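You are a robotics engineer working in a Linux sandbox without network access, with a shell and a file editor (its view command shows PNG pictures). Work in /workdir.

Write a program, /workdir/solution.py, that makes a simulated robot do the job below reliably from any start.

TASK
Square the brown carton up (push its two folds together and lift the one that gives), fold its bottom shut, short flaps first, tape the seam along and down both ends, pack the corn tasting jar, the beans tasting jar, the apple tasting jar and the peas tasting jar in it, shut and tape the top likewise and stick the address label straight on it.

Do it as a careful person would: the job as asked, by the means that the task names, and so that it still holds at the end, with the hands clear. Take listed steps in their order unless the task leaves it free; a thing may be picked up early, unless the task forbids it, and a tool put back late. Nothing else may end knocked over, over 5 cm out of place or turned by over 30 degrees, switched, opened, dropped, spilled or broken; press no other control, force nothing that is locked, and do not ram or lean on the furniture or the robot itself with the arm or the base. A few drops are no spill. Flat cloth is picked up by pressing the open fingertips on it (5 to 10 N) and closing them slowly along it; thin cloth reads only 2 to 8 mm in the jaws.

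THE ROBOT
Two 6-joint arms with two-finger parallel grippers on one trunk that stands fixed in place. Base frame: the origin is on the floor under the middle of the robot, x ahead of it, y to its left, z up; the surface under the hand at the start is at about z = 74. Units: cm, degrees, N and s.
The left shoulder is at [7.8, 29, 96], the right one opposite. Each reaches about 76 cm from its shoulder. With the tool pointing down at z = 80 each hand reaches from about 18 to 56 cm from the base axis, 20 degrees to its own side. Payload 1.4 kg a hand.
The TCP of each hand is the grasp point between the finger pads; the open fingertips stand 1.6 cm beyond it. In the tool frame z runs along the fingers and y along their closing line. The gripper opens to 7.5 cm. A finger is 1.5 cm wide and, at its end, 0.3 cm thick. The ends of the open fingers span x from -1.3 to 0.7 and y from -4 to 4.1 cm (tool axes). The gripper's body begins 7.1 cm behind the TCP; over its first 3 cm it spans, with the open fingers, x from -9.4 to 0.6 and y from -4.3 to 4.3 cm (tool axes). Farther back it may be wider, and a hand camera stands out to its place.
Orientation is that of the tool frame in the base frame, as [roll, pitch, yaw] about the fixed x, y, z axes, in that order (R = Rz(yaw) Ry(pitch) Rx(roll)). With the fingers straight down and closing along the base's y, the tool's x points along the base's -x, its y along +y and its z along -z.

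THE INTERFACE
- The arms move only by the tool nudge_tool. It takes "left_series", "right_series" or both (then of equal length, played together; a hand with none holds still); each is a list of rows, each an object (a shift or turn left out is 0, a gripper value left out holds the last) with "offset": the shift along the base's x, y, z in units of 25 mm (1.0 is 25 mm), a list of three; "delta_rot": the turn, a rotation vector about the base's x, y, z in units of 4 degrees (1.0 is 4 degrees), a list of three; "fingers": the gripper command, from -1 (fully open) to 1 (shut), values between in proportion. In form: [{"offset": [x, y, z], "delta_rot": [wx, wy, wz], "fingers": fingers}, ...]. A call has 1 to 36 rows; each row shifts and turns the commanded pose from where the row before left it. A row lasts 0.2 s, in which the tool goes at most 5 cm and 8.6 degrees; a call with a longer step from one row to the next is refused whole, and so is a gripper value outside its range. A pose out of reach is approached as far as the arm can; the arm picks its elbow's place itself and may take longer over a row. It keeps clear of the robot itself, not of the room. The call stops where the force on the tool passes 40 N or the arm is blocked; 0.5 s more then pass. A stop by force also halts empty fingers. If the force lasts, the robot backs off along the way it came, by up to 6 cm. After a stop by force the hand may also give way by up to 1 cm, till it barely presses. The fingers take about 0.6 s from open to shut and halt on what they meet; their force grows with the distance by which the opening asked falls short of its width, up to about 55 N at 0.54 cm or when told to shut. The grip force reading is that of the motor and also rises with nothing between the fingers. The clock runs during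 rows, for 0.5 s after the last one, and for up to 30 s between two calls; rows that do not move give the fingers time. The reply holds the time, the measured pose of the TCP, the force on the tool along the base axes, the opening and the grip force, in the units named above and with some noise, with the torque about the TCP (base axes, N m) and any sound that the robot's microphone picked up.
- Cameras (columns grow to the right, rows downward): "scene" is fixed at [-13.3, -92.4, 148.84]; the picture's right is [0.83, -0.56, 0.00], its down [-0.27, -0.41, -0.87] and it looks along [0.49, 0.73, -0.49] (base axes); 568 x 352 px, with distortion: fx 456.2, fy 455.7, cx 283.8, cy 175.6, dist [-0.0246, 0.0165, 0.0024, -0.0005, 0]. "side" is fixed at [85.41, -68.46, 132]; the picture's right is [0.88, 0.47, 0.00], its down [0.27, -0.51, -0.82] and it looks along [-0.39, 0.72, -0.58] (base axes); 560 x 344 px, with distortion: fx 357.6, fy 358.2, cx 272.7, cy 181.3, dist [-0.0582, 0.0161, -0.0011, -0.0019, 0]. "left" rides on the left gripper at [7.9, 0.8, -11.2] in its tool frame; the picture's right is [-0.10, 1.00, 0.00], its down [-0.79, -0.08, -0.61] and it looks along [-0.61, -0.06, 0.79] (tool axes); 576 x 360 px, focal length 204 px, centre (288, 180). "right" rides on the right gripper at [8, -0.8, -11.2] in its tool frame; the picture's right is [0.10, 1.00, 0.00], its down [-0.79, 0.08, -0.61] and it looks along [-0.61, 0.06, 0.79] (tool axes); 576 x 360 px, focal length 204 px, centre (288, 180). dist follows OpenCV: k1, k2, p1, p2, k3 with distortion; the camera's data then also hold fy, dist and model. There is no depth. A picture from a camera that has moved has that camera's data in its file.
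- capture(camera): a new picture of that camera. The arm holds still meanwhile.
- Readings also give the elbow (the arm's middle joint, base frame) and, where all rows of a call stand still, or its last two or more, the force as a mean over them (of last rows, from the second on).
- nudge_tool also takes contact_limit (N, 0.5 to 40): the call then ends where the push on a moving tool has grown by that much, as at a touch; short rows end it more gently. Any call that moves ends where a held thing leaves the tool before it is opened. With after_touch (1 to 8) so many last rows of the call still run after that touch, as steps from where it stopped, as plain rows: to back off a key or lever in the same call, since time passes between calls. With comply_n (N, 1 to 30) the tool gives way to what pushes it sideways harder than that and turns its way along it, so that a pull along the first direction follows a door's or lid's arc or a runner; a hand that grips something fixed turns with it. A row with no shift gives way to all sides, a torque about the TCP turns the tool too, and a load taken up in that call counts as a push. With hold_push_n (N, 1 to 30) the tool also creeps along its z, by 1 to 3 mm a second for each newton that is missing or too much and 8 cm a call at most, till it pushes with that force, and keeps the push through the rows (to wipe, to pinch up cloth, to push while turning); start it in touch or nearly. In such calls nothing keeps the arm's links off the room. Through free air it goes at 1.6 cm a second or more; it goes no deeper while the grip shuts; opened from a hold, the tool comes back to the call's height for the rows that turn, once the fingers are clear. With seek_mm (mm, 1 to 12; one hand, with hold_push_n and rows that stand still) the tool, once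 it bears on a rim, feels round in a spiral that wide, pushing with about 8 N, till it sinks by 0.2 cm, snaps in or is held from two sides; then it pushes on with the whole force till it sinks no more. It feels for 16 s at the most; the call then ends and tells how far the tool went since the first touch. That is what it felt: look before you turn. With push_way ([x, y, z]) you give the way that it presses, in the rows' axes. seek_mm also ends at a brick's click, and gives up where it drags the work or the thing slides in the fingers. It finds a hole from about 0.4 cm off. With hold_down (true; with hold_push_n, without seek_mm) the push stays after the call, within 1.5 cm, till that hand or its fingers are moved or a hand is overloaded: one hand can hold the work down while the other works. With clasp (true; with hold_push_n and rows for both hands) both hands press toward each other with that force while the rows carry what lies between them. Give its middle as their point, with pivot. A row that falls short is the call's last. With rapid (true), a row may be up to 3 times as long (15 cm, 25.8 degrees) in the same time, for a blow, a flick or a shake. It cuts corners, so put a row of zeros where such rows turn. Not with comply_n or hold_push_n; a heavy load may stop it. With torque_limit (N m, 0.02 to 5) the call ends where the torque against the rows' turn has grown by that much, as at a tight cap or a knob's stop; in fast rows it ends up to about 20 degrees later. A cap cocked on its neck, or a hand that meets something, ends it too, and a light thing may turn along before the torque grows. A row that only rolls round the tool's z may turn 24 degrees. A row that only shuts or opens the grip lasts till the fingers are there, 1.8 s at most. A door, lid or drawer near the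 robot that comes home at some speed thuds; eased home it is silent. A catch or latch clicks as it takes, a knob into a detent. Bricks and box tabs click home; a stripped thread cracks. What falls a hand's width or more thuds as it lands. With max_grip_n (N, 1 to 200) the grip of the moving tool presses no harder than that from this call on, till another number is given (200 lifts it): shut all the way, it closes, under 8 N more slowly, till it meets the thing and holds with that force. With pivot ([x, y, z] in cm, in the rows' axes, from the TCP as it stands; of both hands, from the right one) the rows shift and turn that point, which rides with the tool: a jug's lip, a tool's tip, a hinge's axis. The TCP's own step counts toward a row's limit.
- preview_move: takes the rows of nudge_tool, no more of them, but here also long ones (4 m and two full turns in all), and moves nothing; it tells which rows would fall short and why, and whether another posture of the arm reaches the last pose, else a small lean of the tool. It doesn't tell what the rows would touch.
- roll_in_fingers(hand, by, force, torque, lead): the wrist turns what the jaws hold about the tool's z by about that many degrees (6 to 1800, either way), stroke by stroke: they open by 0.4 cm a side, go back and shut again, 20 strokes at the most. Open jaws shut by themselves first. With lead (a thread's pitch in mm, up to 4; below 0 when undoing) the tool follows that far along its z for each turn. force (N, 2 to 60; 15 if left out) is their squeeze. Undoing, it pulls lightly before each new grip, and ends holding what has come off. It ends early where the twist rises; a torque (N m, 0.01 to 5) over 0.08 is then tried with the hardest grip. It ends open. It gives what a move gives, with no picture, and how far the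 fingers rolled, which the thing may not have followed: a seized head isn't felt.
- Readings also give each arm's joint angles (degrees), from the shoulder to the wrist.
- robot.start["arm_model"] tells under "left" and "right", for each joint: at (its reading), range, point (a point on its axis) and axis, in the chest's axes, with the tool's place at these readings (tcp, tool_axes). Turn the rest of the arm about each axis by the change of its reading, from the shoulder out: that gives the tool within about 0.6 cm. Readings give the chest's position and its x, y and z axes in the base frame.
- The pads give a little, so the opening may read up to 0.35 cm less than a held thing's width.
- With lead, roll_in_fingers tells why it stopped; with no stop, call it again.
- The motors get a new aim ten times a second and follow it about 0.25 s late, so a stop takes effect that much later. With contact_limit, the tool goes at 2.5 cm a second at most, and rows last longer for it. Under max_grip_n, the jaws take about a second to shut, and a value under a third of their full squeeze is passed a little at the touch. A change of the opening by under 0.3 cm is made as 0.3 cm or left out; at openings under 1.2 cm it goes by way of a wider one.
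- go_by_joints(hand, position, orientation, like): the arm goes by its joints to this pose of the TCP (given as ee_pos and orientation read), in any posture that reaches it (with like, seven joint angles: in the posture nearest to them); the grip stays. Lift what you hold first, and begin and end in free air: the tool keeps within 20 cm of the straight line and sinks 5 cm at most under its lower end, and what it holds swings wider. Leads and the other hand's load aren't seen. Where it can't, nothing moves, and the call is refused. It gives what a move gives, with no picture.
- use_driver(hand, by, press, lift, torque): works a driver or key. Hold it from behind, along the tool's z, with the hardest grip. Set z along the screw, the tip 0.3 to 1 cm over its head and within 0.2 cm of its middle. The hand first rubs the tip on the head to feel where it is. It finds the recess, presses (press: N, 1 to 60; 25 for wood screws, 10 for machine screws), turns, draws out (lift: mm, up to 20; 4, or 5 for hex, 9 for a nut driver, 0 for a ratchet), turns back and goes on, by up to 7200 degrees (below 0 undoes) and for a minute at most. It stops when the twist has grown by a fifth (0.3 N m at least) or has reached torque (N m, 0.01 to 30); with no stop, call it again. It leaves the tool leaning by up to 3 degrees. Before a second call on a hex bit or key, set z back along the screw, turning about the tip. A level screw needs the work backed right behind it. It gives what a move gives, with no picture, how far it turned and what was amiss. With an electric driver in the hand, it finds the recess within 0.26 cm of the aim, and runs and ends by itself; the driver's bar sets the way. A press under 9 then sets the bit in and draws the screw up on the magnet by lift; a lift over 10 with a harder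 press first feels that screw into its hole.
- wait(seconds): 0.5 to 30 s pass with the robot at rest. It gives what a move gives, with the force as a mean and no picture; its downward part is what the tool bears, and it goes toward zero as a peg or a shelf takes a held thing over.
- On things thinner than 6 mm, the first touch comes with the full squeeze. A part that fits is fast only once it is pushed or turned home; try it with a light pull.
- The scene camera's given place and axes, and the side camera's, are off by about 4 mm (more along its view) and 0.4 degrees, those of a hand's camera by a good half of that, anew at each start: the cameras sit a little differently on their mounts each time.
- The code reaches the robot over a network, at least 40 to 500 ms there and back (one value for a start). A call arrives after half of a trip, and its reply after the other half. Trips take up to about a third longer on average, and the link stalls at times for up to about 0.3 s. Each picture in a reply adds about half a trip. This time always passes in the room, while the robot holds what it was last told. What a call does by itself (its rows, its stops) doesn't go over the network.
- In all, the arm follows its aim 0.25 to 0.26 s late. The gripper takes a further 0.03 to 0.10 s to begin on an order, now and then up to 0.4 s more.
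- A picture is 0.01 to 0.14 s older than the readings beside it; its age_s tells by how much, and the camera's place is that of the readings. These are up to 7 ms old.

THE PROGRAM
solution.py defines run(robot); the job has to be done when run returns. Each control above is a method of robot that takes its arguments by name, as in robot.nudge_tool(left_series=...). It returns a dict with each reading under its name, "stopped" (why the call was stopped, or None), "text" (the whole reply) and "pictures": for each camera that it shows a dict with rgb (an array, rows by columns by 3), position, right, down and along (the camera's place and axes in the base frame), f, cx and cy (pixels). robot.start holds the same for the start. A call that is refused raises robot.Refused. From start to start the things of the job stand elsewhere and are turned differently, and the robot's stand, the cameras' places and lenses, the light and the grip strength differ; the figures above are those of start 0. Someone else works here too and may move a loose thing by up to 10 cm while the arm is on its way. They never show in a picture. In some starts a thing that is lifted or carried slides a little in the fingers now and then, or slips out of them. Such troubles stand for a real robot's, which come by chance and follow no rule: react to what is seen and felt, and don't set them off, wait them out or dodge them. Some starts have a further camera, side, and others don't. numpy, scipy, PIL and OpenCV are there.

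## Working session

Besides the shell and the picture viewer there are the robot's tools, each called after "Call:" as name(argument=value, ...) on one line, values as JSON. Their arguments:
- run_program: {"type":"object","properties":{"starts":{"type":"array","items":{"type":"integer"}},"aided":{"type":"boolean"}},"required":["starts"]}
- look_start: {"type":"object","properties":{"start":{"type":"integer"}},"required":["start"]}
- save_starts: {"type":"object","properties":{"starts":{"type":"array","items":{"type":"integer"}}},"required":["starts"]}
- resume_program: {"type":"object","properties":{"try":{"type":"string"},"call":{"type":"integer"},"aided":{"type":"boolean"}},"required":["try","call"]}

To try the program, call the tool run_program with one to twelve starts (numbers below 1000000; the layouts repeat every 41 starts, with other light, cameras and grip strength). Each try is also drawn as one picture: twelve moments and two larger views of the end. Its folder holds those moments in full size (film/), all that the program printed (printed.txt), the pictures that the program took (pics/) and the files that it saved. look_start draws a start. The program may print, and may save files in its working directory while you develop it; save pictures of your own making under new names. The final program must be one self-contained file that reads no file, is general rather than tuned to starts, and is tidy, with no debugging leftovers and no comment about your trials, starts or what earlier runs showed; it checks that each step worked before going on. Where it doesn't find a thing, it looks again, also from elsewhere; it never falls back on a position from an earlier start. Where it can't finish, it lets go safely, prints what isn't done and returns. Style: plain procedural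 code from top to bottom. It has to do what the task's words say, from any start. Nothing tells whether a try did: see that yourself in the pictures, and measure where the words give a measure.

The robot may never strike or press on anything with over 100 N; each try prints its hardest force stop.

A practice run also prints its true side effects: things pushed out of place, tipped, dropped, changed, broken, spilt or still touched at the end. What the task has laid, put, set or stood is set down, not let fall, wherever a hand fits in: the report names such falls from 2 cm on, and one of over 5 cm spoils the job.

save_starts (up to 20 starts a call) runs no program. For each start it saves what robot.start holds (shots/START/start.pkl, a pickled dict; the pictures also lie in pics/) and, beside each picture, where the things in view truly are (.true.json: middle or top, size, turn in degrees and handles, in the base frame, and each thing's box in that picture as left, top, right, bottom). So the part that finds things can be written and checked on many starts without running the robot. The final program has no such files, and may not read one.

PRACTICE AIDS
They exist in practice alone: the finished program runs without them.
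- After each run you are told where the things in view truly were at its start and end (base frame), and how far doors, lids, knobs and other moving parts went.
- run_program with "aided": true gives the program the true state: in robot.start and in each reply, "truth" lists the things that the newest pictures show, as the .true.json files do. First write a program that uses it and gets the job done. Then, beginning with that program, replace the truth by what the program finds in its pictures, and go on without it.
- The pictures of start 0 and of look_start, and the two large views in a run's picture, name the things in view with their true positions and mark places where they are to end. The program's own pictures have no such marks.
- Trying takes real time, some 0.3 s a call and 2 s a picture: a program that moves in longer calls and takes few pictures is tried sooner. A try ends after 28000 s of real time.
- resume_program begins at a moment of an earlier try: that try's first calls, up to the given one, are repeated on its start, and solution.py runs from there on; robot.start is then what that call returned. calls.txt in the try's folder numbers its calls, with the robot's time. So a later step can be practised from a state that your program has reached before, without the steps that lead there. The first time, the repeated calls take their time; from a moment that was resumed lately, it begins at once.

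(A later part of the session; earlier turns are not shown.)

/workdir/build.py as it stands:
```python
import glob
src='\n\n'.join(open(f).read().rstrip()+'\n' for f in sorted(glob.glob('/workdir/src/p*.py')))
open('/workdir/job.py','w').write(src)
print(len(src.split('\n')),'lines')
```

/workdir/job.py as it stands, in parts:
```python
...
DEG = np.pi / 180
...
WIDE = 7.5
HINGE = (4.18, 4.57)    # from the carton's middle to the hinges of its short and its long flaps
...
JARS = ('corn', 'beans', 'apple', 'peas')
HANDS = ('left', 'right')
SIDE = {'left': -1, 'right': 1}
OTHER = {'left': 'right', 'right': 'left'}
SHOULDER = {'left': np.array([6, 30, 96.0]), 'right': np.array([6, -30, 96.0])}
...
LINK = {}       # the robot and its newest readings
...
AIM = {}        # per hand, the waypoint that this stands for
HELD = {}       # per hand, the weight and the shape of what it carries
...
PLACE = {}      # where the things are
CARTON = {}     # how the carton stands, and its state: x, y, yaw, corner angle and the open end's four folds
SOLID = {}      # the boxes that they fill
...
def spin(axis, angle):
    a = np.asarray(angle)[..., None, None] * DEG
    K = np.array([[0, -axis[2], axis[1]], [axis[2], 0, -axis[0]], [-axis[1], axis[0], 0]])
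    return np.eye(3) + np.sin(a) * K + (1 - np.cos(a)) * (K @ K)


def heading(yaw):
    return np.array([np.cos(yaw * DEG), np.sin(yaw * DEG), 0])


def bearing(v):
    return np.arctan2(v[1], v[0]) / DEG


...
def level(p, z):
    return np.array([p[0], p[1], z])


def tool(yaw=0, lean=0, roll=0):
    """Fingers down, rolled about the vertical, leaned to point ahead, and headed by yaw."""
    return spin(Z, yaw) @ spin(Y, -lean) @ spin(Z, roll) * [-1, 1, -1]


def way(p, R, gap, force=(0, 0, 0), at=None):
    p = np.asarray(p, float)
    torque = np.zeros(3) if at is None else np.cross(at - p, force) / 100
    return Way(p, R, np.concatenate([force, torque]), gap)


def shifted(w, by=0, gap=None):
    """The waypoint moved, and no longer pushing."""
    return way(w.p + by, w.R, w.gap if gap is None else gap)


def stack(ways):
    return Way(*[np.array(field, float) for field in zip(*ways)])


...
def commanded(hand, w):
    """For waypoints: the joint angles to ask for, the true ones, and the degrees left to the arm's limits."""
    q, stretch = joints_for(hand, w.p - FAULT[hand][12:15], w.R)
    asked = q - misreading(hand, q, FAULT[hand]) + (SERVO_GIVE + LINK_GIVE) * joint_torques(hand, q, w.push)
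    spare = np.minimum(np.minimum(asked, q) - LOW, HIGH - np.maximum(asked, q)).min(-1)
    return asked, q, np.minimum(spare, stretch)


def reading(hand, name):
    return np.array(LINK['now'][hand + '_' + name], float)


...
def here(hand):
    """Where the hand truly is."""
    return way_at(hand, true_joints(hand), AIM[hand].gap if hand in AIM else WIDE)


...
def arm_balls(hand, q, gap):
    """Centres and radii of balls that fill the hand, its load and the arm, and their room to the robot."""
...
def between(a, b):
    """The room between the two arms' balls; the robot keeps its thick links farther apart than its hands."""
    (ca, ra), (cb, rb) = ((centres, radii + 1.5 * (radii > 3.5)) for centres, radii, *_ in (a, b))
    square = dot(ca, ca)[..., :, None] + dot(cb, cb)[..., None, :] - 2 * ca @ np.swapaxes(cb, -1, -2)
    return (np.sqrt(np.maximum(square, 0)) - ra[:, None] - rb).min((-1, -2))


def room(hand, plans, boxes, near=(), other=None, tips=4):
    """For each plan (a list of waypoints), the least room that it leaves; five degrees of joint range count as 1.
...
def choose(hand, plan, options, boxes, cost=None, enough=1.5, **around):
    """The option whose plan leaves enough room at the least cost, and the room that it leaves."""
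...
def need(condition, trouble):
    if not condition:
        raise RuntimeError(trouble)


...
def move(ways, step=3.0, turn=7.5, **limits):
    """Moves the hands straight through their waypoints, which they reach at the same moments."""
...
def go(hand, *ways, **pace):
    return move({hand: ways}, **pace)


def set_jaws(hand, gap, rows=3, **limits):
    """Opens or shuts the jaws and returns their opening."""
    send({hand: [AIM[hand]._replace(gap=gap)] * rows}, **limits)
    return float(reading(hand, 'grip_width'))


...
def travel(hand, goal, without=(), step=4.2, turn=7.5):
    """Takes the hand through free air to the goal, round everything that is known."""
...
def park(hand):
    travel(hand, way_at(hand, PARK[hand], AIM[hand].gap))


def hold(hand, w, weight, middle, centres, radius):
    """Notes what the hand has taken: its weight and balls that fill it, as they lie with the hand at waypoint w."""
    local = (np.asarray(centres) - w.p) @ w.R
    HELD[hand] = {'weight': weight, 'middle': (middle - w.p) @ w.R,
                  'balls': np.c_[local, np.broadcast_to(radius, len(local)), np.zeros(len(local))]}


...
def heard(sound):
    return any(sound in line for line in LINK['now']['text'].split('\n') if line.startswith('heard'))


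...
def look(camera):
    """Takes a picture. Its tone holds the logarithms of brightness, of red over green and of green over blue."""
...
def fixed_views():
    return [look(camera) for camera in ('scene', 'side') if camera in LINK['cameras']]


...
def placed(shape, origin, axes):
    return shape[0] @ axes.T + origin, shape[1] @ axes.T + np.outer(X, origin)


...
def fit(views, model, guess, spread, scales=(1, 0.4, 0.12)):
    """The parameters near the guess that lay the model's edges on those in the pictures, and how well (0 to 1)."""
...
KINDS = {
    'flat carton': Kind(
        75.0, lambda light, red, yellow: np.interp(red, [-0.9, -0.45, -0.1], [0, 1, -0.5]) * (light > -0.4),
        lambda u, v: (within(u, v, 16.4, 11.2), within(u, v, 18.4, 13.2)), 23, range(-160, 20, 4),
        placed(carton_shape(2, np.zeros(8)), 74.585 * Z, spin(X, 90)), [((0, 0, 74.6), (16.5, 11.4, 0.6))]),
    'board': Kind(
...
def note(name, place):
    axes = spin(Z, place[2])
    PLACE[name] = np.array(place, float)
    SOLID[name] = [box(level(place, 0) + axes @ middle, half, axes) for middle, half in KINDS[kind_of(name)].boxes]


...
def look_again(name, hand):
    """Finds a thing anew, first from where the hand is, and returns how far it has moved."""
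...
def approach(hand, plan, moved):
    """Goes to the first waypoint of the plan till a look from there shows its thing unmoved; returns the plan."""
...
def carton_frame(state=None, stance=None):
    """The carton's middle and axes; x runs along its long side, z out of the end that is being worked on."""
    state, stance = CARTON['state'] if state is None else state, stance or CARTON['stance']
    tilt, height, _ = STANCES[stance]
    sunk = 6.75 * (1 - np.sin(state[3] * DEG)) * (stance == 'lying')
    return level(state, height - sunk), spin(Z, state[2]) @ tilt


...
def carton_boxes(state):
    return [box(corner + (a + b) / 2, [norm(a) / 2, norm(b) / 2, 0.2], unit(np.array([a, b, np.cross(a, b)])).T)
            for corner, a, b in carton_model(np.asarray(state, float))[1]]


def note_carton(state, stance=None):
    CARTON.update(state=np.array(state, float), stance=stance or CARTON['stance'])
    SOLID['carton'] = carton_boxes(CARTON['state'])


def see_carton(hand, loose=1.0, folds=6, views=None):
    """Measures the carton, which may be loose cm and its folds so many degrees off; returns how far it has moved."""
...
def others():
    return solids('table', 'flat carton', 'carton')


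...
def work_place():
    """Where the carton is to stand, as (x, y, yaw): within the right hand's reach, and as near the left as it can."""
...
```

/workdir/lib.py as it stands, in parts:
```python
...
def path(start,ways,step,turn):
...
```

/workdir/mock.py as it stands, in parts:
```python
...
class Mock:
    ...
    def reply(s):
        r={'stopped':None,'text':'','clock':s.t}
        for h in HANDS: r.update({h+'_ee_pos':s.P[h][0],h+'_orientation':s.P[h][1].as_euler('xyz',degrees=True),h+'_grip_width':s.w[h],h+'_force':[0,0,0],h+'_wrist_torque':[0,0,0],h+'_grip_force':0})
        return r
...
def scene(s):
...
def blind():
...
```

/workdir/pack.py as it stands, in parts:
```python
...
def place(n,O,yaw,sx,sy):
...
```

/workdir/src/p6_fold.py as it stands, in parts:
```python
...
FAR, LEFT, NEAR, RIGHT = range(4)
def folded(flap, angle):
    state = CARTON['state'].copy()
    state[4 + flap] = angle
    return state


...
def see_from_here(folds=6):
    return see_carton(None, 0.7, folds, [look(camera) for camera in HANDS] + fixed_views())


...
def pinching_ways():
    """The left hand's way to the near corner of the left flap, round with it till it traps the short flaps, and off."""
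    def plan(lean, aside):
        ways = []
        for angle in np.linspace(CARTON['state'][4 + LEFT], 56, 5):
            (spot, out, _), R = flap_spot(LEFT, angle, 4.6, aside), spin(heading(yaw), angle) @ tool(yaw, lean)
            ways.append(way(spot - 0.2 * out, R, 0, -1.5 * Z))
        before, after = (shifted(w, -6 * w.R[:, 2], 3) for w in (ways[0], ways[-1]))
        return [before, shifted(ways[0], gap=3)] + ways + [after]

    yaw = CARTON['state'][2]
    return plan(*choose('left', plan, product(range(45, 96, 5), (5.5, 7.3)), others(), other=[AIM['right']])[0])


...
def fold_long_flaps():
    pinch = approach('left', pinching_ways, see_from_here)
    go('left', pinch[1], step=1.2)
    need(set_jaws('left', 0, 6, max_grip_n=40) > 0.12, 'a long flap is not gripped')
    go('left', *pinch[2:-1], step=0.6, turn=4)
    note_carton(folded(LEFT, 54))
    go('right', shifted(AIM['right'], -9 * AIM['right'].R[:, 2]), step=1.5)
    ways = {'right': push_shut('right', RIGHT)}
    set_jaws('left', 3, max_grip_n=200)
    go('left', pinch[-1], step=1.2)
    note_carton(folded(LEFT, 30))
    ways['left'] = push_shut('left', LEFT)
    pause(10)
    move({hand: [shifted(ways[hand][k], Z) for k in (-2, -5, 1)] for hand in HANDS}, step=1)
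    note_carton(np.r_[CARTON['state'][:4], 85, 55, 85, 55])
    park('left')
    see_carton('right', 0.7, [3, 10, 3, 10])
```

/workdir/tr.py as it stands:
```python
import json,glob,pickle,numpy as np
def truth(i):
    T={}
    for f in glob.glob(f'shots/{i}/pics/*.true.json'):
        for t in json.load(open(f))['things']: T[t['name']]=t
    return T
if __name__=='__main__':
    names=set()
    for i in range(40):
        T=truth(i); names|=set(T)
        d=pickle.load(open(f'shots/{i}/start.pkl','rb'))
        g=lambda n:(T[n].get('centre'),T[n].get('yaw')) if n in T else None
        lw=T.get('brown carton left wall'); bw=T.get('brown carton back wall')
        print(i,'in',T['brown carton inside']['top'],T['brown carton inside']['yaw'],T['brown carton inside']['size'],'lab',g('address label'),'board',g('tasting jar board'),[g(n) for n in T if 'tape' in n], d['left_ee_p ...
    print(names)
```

```bash
cd /workdir; python3 - <<'E'
s=open('/workdir/src/p6_fold.py').read()
s=s.replace("np.linspace(CARTON['state'][4 + LEFT], 56, 5)","np.linspace(CARTON['state'][4 + LEFT], 48, 5)").replace("folded(LEFT, 54)","folded(LEFT, 47)").replace("folded(LEFT, 30)","folded(LEFT, 26)").replace("(5.5, 7.3)","(6, 7.8)")
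open('/workdir/src/p6_fold.py','w').write(s)
E
cat > src/p7_carry.py <<'E'
# ---------------------------------------------------------------- moving the carton with both hands

def clasping_way(hand, middle, yaw, lean, off=0, squeeze=0):
    """The open hand beside the carton, the back of one finger flat on its long wall."""
    out, straight = -SIDE[hand] * heading(yaw + 90), tool(yaw, lean)
    R, spot = straight @ spin(X, -11 * SIDE[hand]), middle + (7.1 + off) * out
    return way(spot + 2.5 * straight[:, 2] - R @ [0, 4.1 * SIDE[hand], 1.6], R, WIDE, -squeeze * out, spot)


def clasping_ways(hand, poses, squeeze):
    """The hand's way to the carton, on through the poses (middle, yaw, lean) and off."""
    def beside(pose):
        return [shifted(clasping_way(hand, *pose, 2.5), 4 * Z), clasping_way(hand, *pose, 2), clasping_way(hand, *pose)]

    return beside(poses[0]) + [clasping_way(hand, *pose, 0, squeeze) for pose in poses] + beside(poses[-1])[::-1]


def clasping_rooms(paths, squeeze):
    return np.min([room(hand, [clasping_ways(hand, poses, squeeze) for poses in paths], others()) for hand in HANDS], 0)


def carry(plan, squeeze):
    """Clasps the carton and takes it through the poses that the plan gives for where it is then seen."""
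    for _ in range(4):
        for hand in HANDS:
            travel(hand, clasping_ways(hand, plan(), squeeze)[0])
        if see_from_here(4) < 1:
            break
    poses = plan()
    ways = {hand: clasping_ways(hand, poses, squeeze) for hand in HANDS}
    for part, step, turn in ((slice(3), 1.2, 5), (slice(3, 4), 0.4, 2), (slice(4, -3), 1.2, 5), (slice(-3, None), 0.8, 3)):
        move({hand: ways[hand][part] for hand in HANDS}, step=step, turn=turn)


def shift_carton(goal):
    """Slides the carton over the table to the goal (x, y, yaw), unless it is there."""
    def plan():
        height = carton_frame()[0][2] + 1.5
        places = np.linspace(CARTON['state'][:3], goal, 4)
        paths = [[(level(place, height), place[2], lean) for place in places] for lean in range(0, 71, 10)]
        return paths[np.argmax(clasping_rooms(paths, squeeze))]

    squeeze = 4 if CARTON['stance'] == 'on legs' else 9
    for _ in range(4):
        if (np.abs(CARTON['state'][:3] - goal) < [2, 2, 4]).all():
            return
        carry(plan, squeeze)
        note_carton(np.r_[goal, CARTON['state'][3:]])
        see_carton('right', 1.2, 4, [look(hand) for hand in HANDS] + fixed_views())
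    need(False, 'the carton does not go where it is pushed')
E
cat > src/p8_tape.py <<'E'
# ---------------------------------------------------------------- taping

ROLLER = np.array([14.2, -5.05, 76.9])      # the middle of the gun's roller, as the gun lies
END = 11.05                                 # from the carton's middle to the roller's, when that is on a short wall


def frame_of(name):
    return level(PLACE[name], 0), spin(Z, PLACE[name][2])


def holding(hand, origin, axes, force=(0, 0, 0), at=None):
    """The waypoint that puts the frame of what the hand holds there."""
    offset, turn = HELD[hand]['frame']
    return way(origin - axes @ turn.T @ offset, axes @ turn.T, 0, force, at)


def held_frame(hand, w):
    offset, turn = HELD[hand]['frame']
    return w.p + w.R @ offset, w.R @ turn


def see_in_hand(hand, kind, spread):
    """Measures how the thing sits in the fingers, shifted along and turned about the tool's axes; returns the score."""
    def frame(x):
        turn = Rotation.from_rotvec(x[3:], degrees=True).as_matrix()
        return x[:3] + turn @ held['frame'][0], turn @ held['frame'][1]

    held, now = HELD.pop(hand), here(hand)
    views, HELD[hand] = [look(hand)], held
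    x, score = fit(views, lambda x: placed(placed(KINDS[kind].shape, *frame(x)), now.p, now.R), np.zeros(6), spread)
    held['frame'] = frame(x)
    return score


def gun_grip():
    origin, axes = frame_of('gun')
    at = way(origin + axes @ [-6, -1.85, 76.1], axes @ tool(0, 30), 4.9)
    return [shifted(at, 9 * Z), at]


def take_gun():
    above, at = approach('right', gun_grip, lambda: look_again('gun', 'right'))
    go('right', shifted(at, 2 * Z), step=2)
    go('right', at, step=0.5)
    need(1.4 < set_jaws('right', 0, 5, max_grip_n=200) < 3, 'the tape gun is not gripped')
    origin, axes = frame_of('gun')
    balls = [level(3.9 * X + Y + 2.8 * heading(a), 76.9) for a in range(0, 360, 60)] + [(9, -3.5, 76.9), (13, -3, 76.9)]
    hold('right', at, 3.3, origin + axes @ [3.5, 0, 76.9], origin + np.array(balls) @ axes.T, 2.9)
    HELD['right']['frame'] = (origin - at.p) @ at.R, at.R.T @ axes
    del SOLID['gun']
    go('right', shifted(above, gap=0), step=1.2)
    see_gun()


def see_gun():
    score = see_in_hand('right', 'gun', [0.4, 0.1, 0.4, 0.7, 4, 0.7])
    need(reading('right', 'grip_width') > 1.4 and score > 0.2, 'the tape gun has slipped')


def put_gun_back():
    travel('right', shifted(holding('right', *frame_of('gun')), 9 * Z), step=3)
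    see_gun()
    down = holding('right', *frame_of('gun'))
    go('right', shifted(down, 2 * Z), step=1.5)
    go('right', down, down._replace(push=way(down.p, down.R, 0, -2.5 * Z, level(PLACE['gun'], 77)).push), step=0.35, turn=1)
    del HELD['right']
    AIM['right'] = down
    set_jaws('right', 5.5)
    note('gun', PLACE['gun'])
    go('right', shifted(AIM['right'], 9 * Z), step=2)


def carton_top():
    return carton_frame()[0] + (HINGE[1] + 0.18) * Z


def rolling_way(ahead, up, lean, forward=0, down=0):
    """The gun's roller over the seam, so far ahead of and above the middle of the top, pushing forward and down."""
    yaw = CARTON['state'][2]
    roller, axes = carton_top() + ahead * heading(yaw) + up * Z, spin(Z, yaw) @ spin(Y, 90 - lean) @ spin(X, 90)
    return holding('right', roller - axes @ ROLLER, axes, forward * heading(yaw) - down * Z, roller)


def roll(*spots, step=0.4):
    """Moves the roller through these spots and returns how far ahead and how high it has got."""
    go('right', *[rolling_way(*spot) for spot in spots], step=step, turn=5 * step)
    origin, axes = held_frame('right', here('right'))
    return ((origin + axes @ ROLLER - carton_top()) @ carton_frame()[1])[::2]


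def steadying_ways(spots, force, gun_ways):
    """The left hand's way down to press on the top, a finger on each side of one of these spots."""
    def plan(ahead, aside, skew, lean):
        R, spot = tool(CARTON['state'][2] + skew, lean), carton_top() + carton_frame()[1] @ [ahead, aside, 0]
        w = way(spot - R @ [0.6, 0, 1.6], R, min(WIDE, 4.7 / np.cos(skew * DEG)), -force * Z, spot)
        return [shifted(w, 6.5 * Z), shifted(w, Z)] + [w] * len(gun_ways)

    options = [spot + grip for spot in spots for grip in product(range(-50, 1, 10), range(20, 66, 5))]
    grip, _ = choose('left', plan, options, others(), lambda ahead, aside, skew, lean: (abs(ahead) + lean / 20) / 10,
                     near=[carton_boxes(np.r_[CARTON['state'][:4], [90] * 4])], other=gun_ways[:1] * 2 + gun_ways)
    return plan(*grip)[:3]


def tape_far_end():
    """Sticks the tape on the far wall and rolls it up and over the rim; returns how far off the rim is felt."""
    roll((END + 3, -5, 15), step=1.5)
    roll((END, -5, 15), (END, -5, 15, -5))
    wall, _ = roll((END, -1, 15, -5, -1.5))
    for up in np.arange(-0.6, 3, 0.35):
        ahead, height = roll((END, up, 15, -5, -1.5))
        if wall - ahead > 0.3:
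            break
    rim = height - np.sqrt(1.44 - (1.2 - np.clip(wall - ahead, 0, 1.2)) ** 2)
    for lift in (0.3, 0.7, 1.1):
        if roll((wall - 1, rim + 1.2 + lift, 15, -3), (wall - 2.3, rim + 1.2 + lift, 15, -2, 4))[0] < wall - 1.3:
            return wall - END, rim
    need(False, 'the tape gun does not get over the carton\'s rim')


def tape_near_end(wall, rim):
    """Rolls the tape down the near wall and tips the gun till its blade cuts."""
    roll((wall + 2, rim + 1.2, 48, -1.5, 8), (wall + 0.6, rim + 1.1, 48, -1.5, 4), (wall - 0.3, rim, 48, 0, 2),
         (wall, rim - 1, 48, 4, 1.5))
    _, height = roll((wall, rim - 2, 48, 5, 1.5), (wall, rim - 5, 48, 5, 1.5))
    need(height < rim - 3.5, 'the tape gun does not get down the near wall')
    for lean in range(45, 20, -3):
        roll((wall, rim - 5, lean, 4, 1.5))
        if heard('snap'):
            roll((wall, rim - 5, lean), (wall - 2.5, rim - 5, lean - 4), (wall - 2.5, 5, 30), step=1)
            return
    need(False, 'the tape is not cut')


def tape_seam():
    take_gun()
    first = [rolling_way(END + 3, 4, 15), rolling_way(END, -5, 15, -5), rolling_way(5, 1.2, 15, 0, 14)]
    steady = approach('left', lambda: steadying_ways([(x, 0) for x in (-3, -4.5, -6)], 26, first), see_from_here)
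    go('left', *steady[1:], step=0.5)
    note_carton(np.r_[CARTON['state'][:4], [90] * 4])
    travel('right', rolling_way(END + 3, 4, 15), step=3)
    see_gun()
    see_from_here(2)
    off, rim = tape_far_end()
    roll((7.5, rim + 1.2, 15, -1.5, 10), (5, rim + 1.2, 15, -1.5, 14))
    go('left', *steady[1::-1], step=1.2)
    park('left')
    roll((-4, rim + 1.2, 25, -1.5, 14), (-5, rim + 1.2, 47, -1.5, 8))
    last = [rolling_way(-5, 1.2, 47), rolling_way(-END, -5, 48, 5), rolling_way(-END, -5, 30, 5)]
    steady = steadying_ways(list(product((1, 3, 5), (0, 2))), 26, last)
    travel('left', steady[0])
    go('left', steady[1], step=1.5)
    go('left', steady[2], step=0.35)
    tape_near_end(off - END, rim)
    go('left', *steady[1::-1], step=1.2)
    put_gun_back()


def taping_place():
    azimuth = bearing(PLACE['work'] - SHOULDER['right'])
    return level(PLACE['work'] + 1.5 * heading(azimuth), azimuth - (25 if CARTON['stance'] == 'on legs' else 17))
E
python3 build.py; cat >> mock.py <<'E'
def verbose():
    c0=job.choose; L=[]
    def ch(*a,**k):
        r=c0(*a,**k); L.append('%s%s%.1f'%(a[0][0],str(r[0]).replace(' ',''),r[1])); return r
    r0=job.clasping_rooms
    def cr(*a):
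        r=r0(*a); L.append('cl%d:%.1f'%(r.argmax(),r.max())); return r
    s0=job.send
    def send(tracks,**k):
        f=[x.name+':%d'%x.lineno for x in traceback.extract_stack() if x.name not in('send','go','move','both','roll')][-1]
        for h,t in tracks.items():
            w=stack(t); _,q,sp=commanded(h,w); A=arm_balls(h,q,w.gap); o=stack(tracks.get(OTHER[h],[AIM[OTHER[h]]])); b=between(A,arm_balls(OTHER[h],commanded(OTHER[h],o)[1],o.gap)).min()
            if (sp.min()<2 or A[2].min()<0.3 or b<0.5) and not f.startswith('travel'): L.append('!%s %s sp%.0f own%.1f ap%.1f'%(f,h[0],sp.min(),A[2].min(),b))
        return s0(tracks,**k)
    job.choose,job.clasping_rooms,job.send=ch,cr,send; job.see_in_hand=lambda *a:1; job.heard=lambda s:HEAR(); return L
HEAR=lambda c=[0]:(c.__setitem__(0,c[0]+1),c[0]%4==0)[1]
def attempt(f):
    try: f(); return ''
    except RuntimeError as x: return str(x)+str([f.name+':%d'%f.lineno for f in traceback.extract_tb(x.__traceback__)[2:-1]])
E
cat > tmp/t6.py <<'E'
import sys; sys.path.insert(0,'/workdir')
from mock import *
blind(); L=verbose()
for s in (9,21,37,0):
  for st in ('on legs','upright'):
    scene(s); del SOLID['flat carton']; PLACE['work']=work_place(); note_carton(np.r_[work_place(),90,87,52,87,52],st); L.clear(); LINK['robot'].stop=1.9
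    if st=='upright':
        for j in JARS: del SOLID[j]
    e=attempt(lambda:(shift_carton(taping_place()),tape_seam())); print(s,st,*dict.fromkeys(L),e)
E
python3 tmp/t6.py
```

```text
1628 lines
9 on legs cl5:4.3 l(-3,0,-20,45)2.8 a place is out of the right hand's reach['tape_seam:1607', 'travel:409']
9 upright cl2:0.8 l(-3,0,-20,40)1.8 a place is out of the right hand's reach['tape_seam:1607', 'travel:409']
21 on legs cl5:3.8 l(-3,0,-30,55)2.8 a place is out of the right hand's reach['tape_seam:1607', 'travel:409']
21 upright cl5:0.8 l(-3,0,-30,55)2.8 a place is out of the right hand's reach['tape_seam:1607', 'travel:409']
37 on legs cl5:3.5 l(-3,0,-30,50)2.7 a place is out of the right hand's reach['tape_seam:1607', 'travel:409']
37 upright cl5:2.8 l(-3,0,-20,50)3.0 a place is out of the right hand's reach['tape_seam:1607', 'travel:409']
0 on legs cl5:3.2 l(-3,0,-10,45)3.0 a place is out of the right hand's reach['tape_seam:1607', 'travel:409']
0 upright cl5:2.8 l(-3,0,-20,45)2.8 a place is out of the right hand's reach['tape_seam:1607', 'travel:409']
```

```bash
cd /workdir && wc -l src/*.py && cat src/p1_arm.py
```

```text
  447 src/p1_arm.py
   84 src/p2_see.py
  171 src/p3_fit.py
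  336 src/p4_find.py
  235 src/p5_square.py
  131 src/p6_fold.py
   50 src/p7_carry.py
  160 src/p8_tape.py
 1614 total
"""Makes up the carton, packs the four jars in it, tapes it shut and labels it.

Lengths are in cm, angles in degrees, forces in N and torques in N m.
"""
from collections import namedtuple
from itertools import combinations, product

import cv2
import numpy as np
from scipy.ndimage import gaussian_filter1d, maximum_filter1d
from scipy.sparse.csgraph import dijkstra
from scipy.spatial.transform import Rotation

DEG = np.pi / 180
X, Y, Z = np.eye(3)
TABLE = 74.0
WIDE = 7.5
HINGE = (4.18, 4.57)    # from the carton's middle to the hinges of its short and its long flaps
FLAP = 6.85
JARS = ('corn', 'beans', 'apple', 'peas')
HANDS = ('left', 'right')
SIDE = {'left': -1, 'right': 1}
OTHER = {'left': 'right', 'right': 'left'}
SHOULDER = {'left': np.array([6, 30, 96.0]), 'right': np.array([6, -30, 96.0])}
UPPER_ARM, FOREARM, WRIST, HAND, HAND_OFFSET = 26.405, 25.22, 7.40, 16.63, 4.41
LOW = np.array([-148, -88, 2, -88, 2, -118.0])
HIGH = np.array([173, 118, 175, 88, 178, 118.0])
SERVO_GIVE = 1 / np.array([5, 5, 5, 0.33, 0.35, 0.21])      # degrees per N m that the readings show
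LINK_GIVE = np.array([0.04, 0.04, 0.04, 0.45, 0.5, 0.5])    # degrees per N m that they do not show
PARK = {'left': np.array([6, -10, 115, 55, 90, 0.0]), 'right': np.array([-20, -10, 115, 55, 90, 0.0])}

# A waypoint: the true pose of the TCP, the force and torque that it exerts, and the jaws' opening.
Way = namedtuple('Way', 'p R push gap')

RNG = np.random.default_rng(0)
LINK = {}       # the robot and its newest readings
SENT = {}       # per hand, the pose that the robot was last told
AIM = {}        # per hand, the waypoint that this stands for
HELD = {}       # per hand, the weight and the shape of what it carries
FAULT = {'left': np.zeros(17), 'right': np.zeros(17), 'scene': np.zeros(6), 'side': np.zeros(6)}
PLACE = {}      # where the things are
CARTON = {}     # how the carton stands, and its state: x, y, yaw, corner angle and the open end's four folds
SOLID = {}      # the boxes that they fill


# ---------------------------------------------------------------- geometry

def dot(a, b):
    return (a * b).sum(-1)


def norm(a):
    return np.sqrt(dot(a, a))


def unit(a):
    return a / (norm(a)[..., None] + 1e-9)


def spin(axis, angle):
    a = np.asarray(angle)[..., None, None] * DEG
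    K = np.array([[0, -axis[2], axis[1]], [axis[2], 0, -axis[0]], [-axis[1], axis[0], 0]])
    return np.eye(3) + np.sin(a) * K + (1 - np.cos(a)) * (K @ K)


def heading(yaw):
    return np.array([np.cos(yaw * DEG), np.sin(yaw * DEG), 0])


def bearing(v):
    return np.arctan2(v[1], v[0]) / DEG


def wrap(angle, period=360):
    return (angle + period / 2) % period - period / 2


def level(p, z):
    return np.array([p[0], p[1], z])


def tool(yaw=0, lean=0, roll=0):
    """Fingers down, rolled about the vertical, leaned to point ahead, and headed by yaw."""
    return spin(Z, yaw) @ spin(Y, -lean) @ spin(Z, roll) * [-1, 1, -1]


def way(p, R, gap, force=(0, 0, 0), at=None):
    p = np.asarray(p, float)
    torque = np.zeros(3) if at is None else np.cross(at - p, force) / 100
    return Way(p, R, np.concatenate([force, torque]), gap)


def shifted(w, by=0, gap=None):
    """The waypoint moved, and no longer pushing."""
    return way(w.p + by, w.R, w.gap if gap is None else gap)


def stack(ways):
    return Way(*[np.array(field, float) for field in zip(*ways)])


# ---------------------------------------------------------------- kinematics

def joints_for(hand, p, R):
    """The joint angles for a pose, and by how many degrees the elbow is short of its full stretch."""
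    s, x, z = SIDE[hand], R[..., 0], R[..., 2]
    d = p - HAND * z - HAND_OFFSET * x - SHOULDER[hand]
    out = unit(d * [1, 1, 0])
    across = np.cross(Z, out)
    sideways = dot(z, across)
    flat = unit(z - across * sideways[..., None])
    d = d - WRIST * flat
    r, up = dot(d, out) - 2, d[..., 2]
    span = np.hypot(r, up)
    bend = np.arccos(np.clip((span ** 2 - UPPER_ARM ** 2 - FOREARM ** 2) / (2 * UPPER_ARM * FOREARM), -1, 1))
    lift = np.arctan2(r, up) - np.arctan2(FOREARM * np.sin(bend), UPPER_ARM + FOREARM * np.cos(bend))
    bend = bend + 13.75 * DEG
    pitch = np.arctan2(dot(flat, out), flat[..., 2]) % (2 * np.pi)
    x0 = np.cross(across, flat)
    q = [s * np.arctan2(out[..., 1], out[..., 0]), lift, bend, pitch - lift - bend,
         np.pi / 2 - s * np.arcsin(np.clip(sideways, -1, 1)), s * np.arctan2(dot(x, np.cross(z, x0)), dot(x, x0))]
    return np.stack(q, -1) / DEG, (UPPER_ARM + FOREARM - 0.25 - span) * 8


def frames(hand, q):
    """The TCP, the tool's axes, and each joint's axis and a point on it."""
    s = SIDE[hand]
    A = spin(Z, s * q[..., 0])
    across = A[..., 1]
    shoulder = SHOULDER[hand] + 2 * A[..., 0]
    elbow = shoulder + UPPER_ARM * (A @ spin(Y, q[..., 1]))[..., 2]
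    cuff = elbow + FOREARM * (A @ spin(Y, q[..., 1] + q[..., 2] - 13.75))[..., 2]
    B = A @ spin(Y, q[..., 1] + q[..., 2] + q[..., 3])
    wrist = cuff + WRIST * B[..., 2]
    R = B @ spin(X, s * (q[..., 4] - 90)) @ spin(Z, s * q[..., 5])
    axes = np.stack([s * A[..., 2], across, across, across, s * B[..., 0], s * R[..., 2]], -2)
    points = np.stack([shoulder - 2 * A[..., 0], shoulder, elbow, cuff, wrist, wrist], -2)
    return wrist + HAND * R[..., 2] + HAND_OFFSET * R[..., 0], R, axes, points


def joint_torques(hand, q, push):
    """The joint torques that go into the push and into carrying what the hand holds."""
    p, R, axes, points = frames(hand, q)
    force, torque = push[..., :3], push[..., 3:]
    if hand in HELD:
        weight = HELD[hand]['weight'] * Z
        force, torque = force + weight, torque + np.cross(R @ HELD[hand]['middle'], weight) / 100
    return dot(axes, np.cross(p[..., None, :] - points, force[..., None, :]) / 100 + torque[..., None, :])


def misreading(hand, q, fault):
    """True minus read joint angles: the encoders' offsets and the sag under the arm's own weight."""
    _, R, axes, points = frames(hand, q)
    middles = (points[..., 1:5, :] + points[..., 2:6, :]) / 2
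    middles = np.concatenate([middles, (points[..., 5, :] + 7 * R[..., 2])[..., None, :]], -2)
    borne = np.triu(np.ones((6, 6)))[:, 1:] * [11.8, 9.8, 4.4, 3.4, 5.9]
    torque = dot(axes, np.cross(borne @ middles - borne.sum(1)[:, None] * points, -Z)) / 100
    give = np.array([0, 0.04, 0.02, 0.5, 1.3, 0]) + fault[..., 15:17] @ np.eye(6)[3:5]
    return fault[..., :6] + give * torque


def commanded(hand, w):
    """For waypoints: the joint angles to ask for, the true ones, and the degrees left to the arm's limits."""
    q, stretch = joints_for(hand, w.p - FAULT[hand][12:15], w.R)
    asked = q - misreading(hand, q, FAULT[hand]) + (SERVO_GIVE + LINK_GIVE) * joint_torques(hand, q, w.push)
    spare = np.minimum(np.minimum(asked, q) - LOW, HIGH - np.maximum(asked, q)).min(-1)
    return asked, q, np.minimum(spare, stretch)


def reading(hand, name):
    return np.array(LINK['now'][hand + '_' + name], float)


def read_pose(hand):
    return reading(hand, 'ee_pos'), Rotation.from_euler('xyz', reading(hand, 'orientation'), degrees=True).as_matrix()


def true_joints(hand):
    q = joints_for(hand, *read_pose(hand))[0]
    strain = (joints_for(hand, *SENT[hand])[0] - q) / SERVO_GIVE
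    return q + misreading(hand, q, FAULT[hand]) - LINK_GIVE * strain


def way_at(hand, q, gap):
    p, R = frames(hand, q)[:2]
    return way(p + FAULT[hand][12:15], R, gap)


def here(hand):
    """Where the hand truly is."""
    return way_at(hand, true_joints(hand), AIM[hand].gap if hand in AIM else WIDE)


def take_as_aim(hand):
    SENT[hand] = read_pose(hand)
    AIM[hand] = here(hand)


# ---------------------------------------------------------------- clearance

FINGER_BALLS = [(-0.3, 0.2, 0.9, 0.7), (-0.6, 0.3, -0.5, 1.0), (-0.2, 0.6, -2.2, 0.8), (-3.4, 0.6, -2.2, 1.1),
                (-0.3, 1.0, -4.2, 1.1), (-2.8, 1.0, -4.2, 1.2), (-5.4, 1.0, -4.2, 1.2), (-0.6, 1.3, -6.2, 1.3),
                (-4.4, 1.3, -6.2, 1.3), (-7.6, 1.3, -6.2, 1.3)]
# Balls that fill the hand, fingertips first: centre in the tool's axes, radius, and the finger they ride on.
HAND_BALLS = np.array([(x, s * y, z, r, s) for x, y, z, r in FINGER_BALLS for s in (1, -1)]
                      + [(x, y, -8.6, 1.6, 0) for x in (-0.9, -4.4, -7.9) for y in (-3, 0, 3)]
                      + [(-4.4, 0, -12.5, 3.3, 0), (-4.4, 0, -16.6, 3.8, 0), (2, 0, -11.2, 0.9, 0),
                         (5, 0, -11.2, 1.1, 0), (7.9, 0, -11.2, 2.0, 0)])


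def box(middle, half, axes=np.eye(3)):
    return np.asarray(middle, float), np.asarray(half, float), axes


BODY = [box([4, 0, 82], [12.2, 44, 5.6]), box([-4, 0, 115], [3.5, 3.5, 30])]


def solids(*without):
    return [b for name, boxes in SOLID.items() if name not in without for b in boxes]


def distance(points, boxes):
    least = np.full(points.shape[:-1], 99.0)
    for middle, half, axes in boxes:
        e = np.abs((points - middle) @ axes) - half
        least = np.minimum(least, norm(np.maximum(e, 0)) + np.minimum(e.max(-1), 0))
    return least


def arm_balls(hand, q, gap):
    """Centres and radii of balls that fill the hand, its load and the arm, and their room to the robot."""
    p, R, axes, points = frames(hand, q)
    balls = np.concatenate([HAND_BALLS, HELD[hand]['balls']]) if hand in HELD else HAND_BALLS
    local = balls[:, :3] + np.asarray(gap)[..., None, None] / 2 * balls[:, 4:] * Y
    tip = p[..., None, :] + local @ np.swapaxes(R, -1, -2)
    shoulder, elbow, cuff, wrist = (points[..., k:k + 1, :] for k in (1, 2, 3, 4))
    upper = shoulder + (elbow - shoulder) * np.linspace(-0.2, 0.8, 6)[:, None]
    own = (norm(tip[..., None, :] - upper[..., None, :5, :]).min(-1) - balls[:, 3] - 4).min(-1)
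    crook = elbow + 6 * unit(np.cross(cuff - elbow, axes[..., 1:2, :]))
    forearm = cuff + (crook - cuff) * np.linspace(0, 1, 5)[:, None]
    centres = np.concatenate([tip, wrist - 6 * SIDE[hand] * axes[..., 4:5, :], forearm, elbow, upper[..., 2:, :]], -2)
    radii = np.r_[balls[:, 3], [3.8] * 11]
    own = np.minimum(own, (distance(centres, BODY) - radii).min(-1))
    return centres + FAULT[hand][12:15], radii, own


def between(a, b):
    """The room between the two arms' balls; the robot keeps its thick links farther apart than its hands."""
    (ca, ra), (cb, rb) = ((centres, radii + 1.5 * (radii > 3.5)) for centres, radii, *_ in (a, b))
    square = dot(ca, ca)[..., :, None] + dot(cb, cb)[..., None, :] - 2 * ca @ np.swapaxes(cb, -1, -2)
    return (np.sqrt(np.maximum(square, 0)) - ra[:, None] - rb).min((-1, -2))


def room(hand, plans, boxes, near=(), other=None, tips=4):
    """For each plan (a list of waypoints), the least room that it leaves; five degrees of joint range count as 1.

    The fingertips may touch the boxes in near, which holds a list of them for each waypoint or one for all;
    other holds the other hand's waypoints.
    """
    w = stack([stack(plan) for plan in plans])
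    _, q, spare = commanded(hand, w)
    centres, radii, own = arm_balls(hand, q, w.gap)
    least = np.minimum(np.minimum(spare / 5, own), (distance(centres, boxes) - radii).min(-1))
    for k, touched in enumerate(near):
        part = slice(None) if len(near) == 1 else k
        gaps = distance(centres[:, part, tips:], touched) - radii[tips:]
        least[:, part] = np.minimum(least[:, part], gaps.min(-1) + 0.8)
    if other is not None:
        o = stack(other)
        theirs = arm_balls(OTHER[hand], commanded(OTHER[hand], o)[1], o.gap)
        least = np.minimum(least, between((centres, radii), theirs) - 0.8)
    return least.min(1)


def choose(hand, plan, options, boxes, cost=None, enough=1.5, **around):
    """The option whose plan leaves enough room at the least cost, and the room that it leaves."""
    options = list(options)
    rooms = np.concatenate([room(hand, [plan(*o) for o in options[k:k + 200]], boxes, **around)
                            for k in range(0, len(options), 200)])
    costs = np.array([cost(*o) for o in options]) if cost else 0
    best = np.argmax(np.minimum(rooms, enough) + 0.05 * rooms - costs)
    return options[best], rooms[best]


# ---------------------------------------------------------------- motion

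def need(condition, trouble):
    if not condition:
        raise RuntimeError(trouble)


def blend(a, b, count):
    turn = Rotation.from_matrix(b.R @ a.R.T).as_rotvec()
    return [Way(a.p + t * (b.p - a.p), Rotation.from_rotvec(t * turn).as_matrix() @ a.R,
                a.push + t * (b.push - a.push), b.gap) for t in np.arange(1, count + 1) / count]


def strides(p, R):
    turns = Rotation.from_matrix(R[1:] @ np.swapaxes(R[:-1], 1, 2)).as_rotvec(degrees=True)
    return np.diff(p, axis=0), turns


def send(tracks, **limits):
    """Plays one waypoint a row for each hand; True if the robot stopped before the end."""
    poses, finer = {}, 1
    for hand, track in tracks.items():
        asked, _, spare = commanded(hand, stack(track))
        need(spare.min() > -1.5, 'a place is out of the %s hand\'s reach' % hand)
        p, R = frames(hand, asked)[:2]
        poses[hand] = np.concatenate([[SENT[hand][0]], p]), np.concatenate([[SENT[hand][1]], R])
        shifts, turns = strides(*poses[hand])
        finer = max(finer, int(max(norm(shifts).max() / 4.9, norm(turns).max() / 8.5)) + 1)
    count = max(1, 36 // finer)
    for first in range(0, len(track), count):
        series = {}
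        for hand, (p, R) in poses.items():
            p, R, part = p[first:first + count + 1], R[first:first + count + 1], tracks[hand][first:first + count]
            series[hand + '_series'] = [
                {'offset': (shift / 2.5 / finer).tolist(), 'delta_rot': (turn / 4 / finer).tolist(),
                 'fingers': float(1 - 2 * w.gap / WIDE)}
                for shift, turn, w in zip(*strides(p, R), part) for _ in range(finer)]
            SENT[hand], AIM[hand] = (p[-1], R[-1]), part[-1]
        reply = LINK['now'] = LINK['robot'].nudge_tool(**series, **limits)
        stopped = reply['stopped'] or 'would meet' in reply['text']
        for hand in tracks:
            if stopped or hand + ' hand out of reach' in reply['text']:
                take_as_aim(hand)
        if stopped:
            return True
    return False


def move(ways, step=3.0, turn=7.5, **limits):
    """Moves the hands straight through their waypoints, which they reach at the same moments."""
    tracks = {hand: [AIM[hand]] for hand in ways}
    for targets in zip(*ways.values()):
        count = 1
        for hand, target in zip(ways, targets):
            shift, angle = strides(*frames(hand, commanded(hand, stack([tracks[hand][-1], target]))[0])[:2])
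            count = max(count, int(np.ceil(max(norm(shift[0]) / step, norm(angle[0]) / turn))))
        for hand, target in zip(ways, targets):
            tracks[hand] += blend(tracks[hand][-1], target, count)
    stopped = send({hand: track[1:] for hand, track in tracks.items()}, **limits)
    need(not stopped or 'contact_limit' in limits, 'a move was cut short')
    return stopped


def go(hand, *ways, **pace):
    return move({hand: ways}, **pace)


def set_jaws(hand, gap, rows=3, **limits):
    """Opens or shuts the jaws and returns their opening."""
    send({hand: [AIM[hand]._replace(gap=gap)] * rows}, **limits)
    return float(reading(hand, 'grip_width'))


def gap_on_way(hand, q, goal):
    """The jaws keep their opening for the first half of a way."""
    p = frames(hand, q)[0] + FAULT[hand][12:15]
    return np.where(norm(p - AIM[hand].p) < norm(p - goal.p) - 0.1, AIM[hand].gap, goal.gap)


def route(hand, goal, boxes):
    """Joint angles to pass on a free way to the goal, found on a random roadmap; None if there is none."""
    ends = commanded(hand, stack([AIM[hand], goal]))[1]
    theirs = arm_balls(OTHER[hand], true_joints(OTHER[hand]), AIM[OTHER[hand]].gap)
    end_points = frames(hand, ends)[0]
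    lever = np.array([0.7, 0.7, 0.6, 0.4, 0.35, 0.25])

    def free(q):
        centres, radii, own = arm_balls(hand, q, gap_on_way(hand, q, goal))
        around = np.minimum((distance(centres, boxes) - radii).min(-1), between((centres, radii), theirs) - 1)
        return np.minimum(around, own)

    def spare(q):
        wanted = (end_room + 0.15 * norm(frames(hand, q)[0][:, None] - end_points)).min(1)
        return free(q) - np.minimum(wanted, 2) + 0.3

    end_room = free(ends)
    if between(arm_balls(hand, ends[1], goal.gap), theirs) < 0.5:
        return None
    for count, spread in ((0, 0), (80, 12), (160, 22), (240, 35)):
        t = np.clip(RNG.uniform(-0.4, 1.4, (count, 1)), 0, 1)
        scatter = RNG.normal(0, spread, (count, 6)) * RNG.uniform(0.2, 1.2, (count, 1))
        extra = np.clip(ends[0] + t * (ends[1] - ends[0]) + scatter, LOW + [6, 6, 28, 6, 6, 6], HIGH - 6)
        nodes = np.concatenate([ends, extra[spare(extra) > 0][:70]]) if count else ends
        length = norm((nodes[:, None] - nodes) * lever) + 3
        checked = np.zeros(length.shape, bool)
        for _ in range(250):
            total, before = dijkstra(length, indices=1, return_predecessors=True)
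            if not np.isfinite(total[0]):
                break
            path = [0]
            while path[-1] != 1:
                path.append(before[path[-1]])
            for a, b in zip(path, path[1:]):
                if not checked[a, b] and spare(np.linspace(nodes[a], nodes[b], int(length[a, b] / 1.5))).min() < 0:
                    length[a, b] = length[b, a] = 0
                    break
                checked[a, b] = checked[b, a] = True
            else:
                return nodes[path]
    return None


def travel(hand, goal, without=(), step=4.2, turn=7.5):
    """Takes the hand through free air to the goal, round everything that is known."""
    need(commanded(hand, goal)[2] > -1, 'a place is out of the %s hand\'s reach' % hand)
    path, other = route(hand, goal, solids(*without)), OTHER[hand]
    if path is None and not AIM[other].push.any() and norm(AIM[other].p - way_at(other, PARK[other], 0).p) > 2:
        park(other)
        path = route(hand, goal, solids(*without))
    need(path is not None, 'the %s hand finds no free way' % hand)
    track = []
    for a, b in zip(path, path[1:]):
        shifts, turns = strides(*frames(hand, np.linspace(a, b, 21))[:2])
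        rows = np.r_[0, np.cumsum(np.maximum(norm(shifts) / step, norm(turns) / turn) + 1e-6)]
        times = np.interp(np.linspace(0, rows[-1], int(rows[-1]) + 2)[1:], rows, np.linspace(0, 1, 21))
        track += [way_at(hand, q, gap_on_way(hand, q, goal)) for q in a + np.outer(times, b - a)]
    need(not send({hand: track}), 'a move was cut short')
    if hand not in HELD and norm(read_pose(hand)[0] - SENT[hand][0]) > 0.7:
        take_as_aim(hand)
    if norm(AIM[hand].p - goal.p) > 0.3:
        go(hand, goal)


def park(hand):
    travel(hand, way_at(hand, PARK[hand], AIM[hand].gap))


def hold(hand, w, weight, middle, centres, radius):
    """Notes what the hand has taken: its weight and balls that fill it, as they lie with the hand at waypoint w."""
    local = (np.asarray(centres) - w.p) @ w.R
    HELD[hand] = {'weight': weight, 'middle': (middle - w.p) @ w.R,
                  'balls': np.c_[local, np.broadcast_to(radius, len(local)), np.zeros(len(local))]}


def pause(seconds):
    count = int(np.ceil(seconds / 30))
    for _ in range(count):
        LINK['now'] = LINK['robot'].wait(seconds=seconds / count)


def heard(sound):
    return any(sound in line for line in LINK['now']['text'].split('\n') if line.startswith('heard'))
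```

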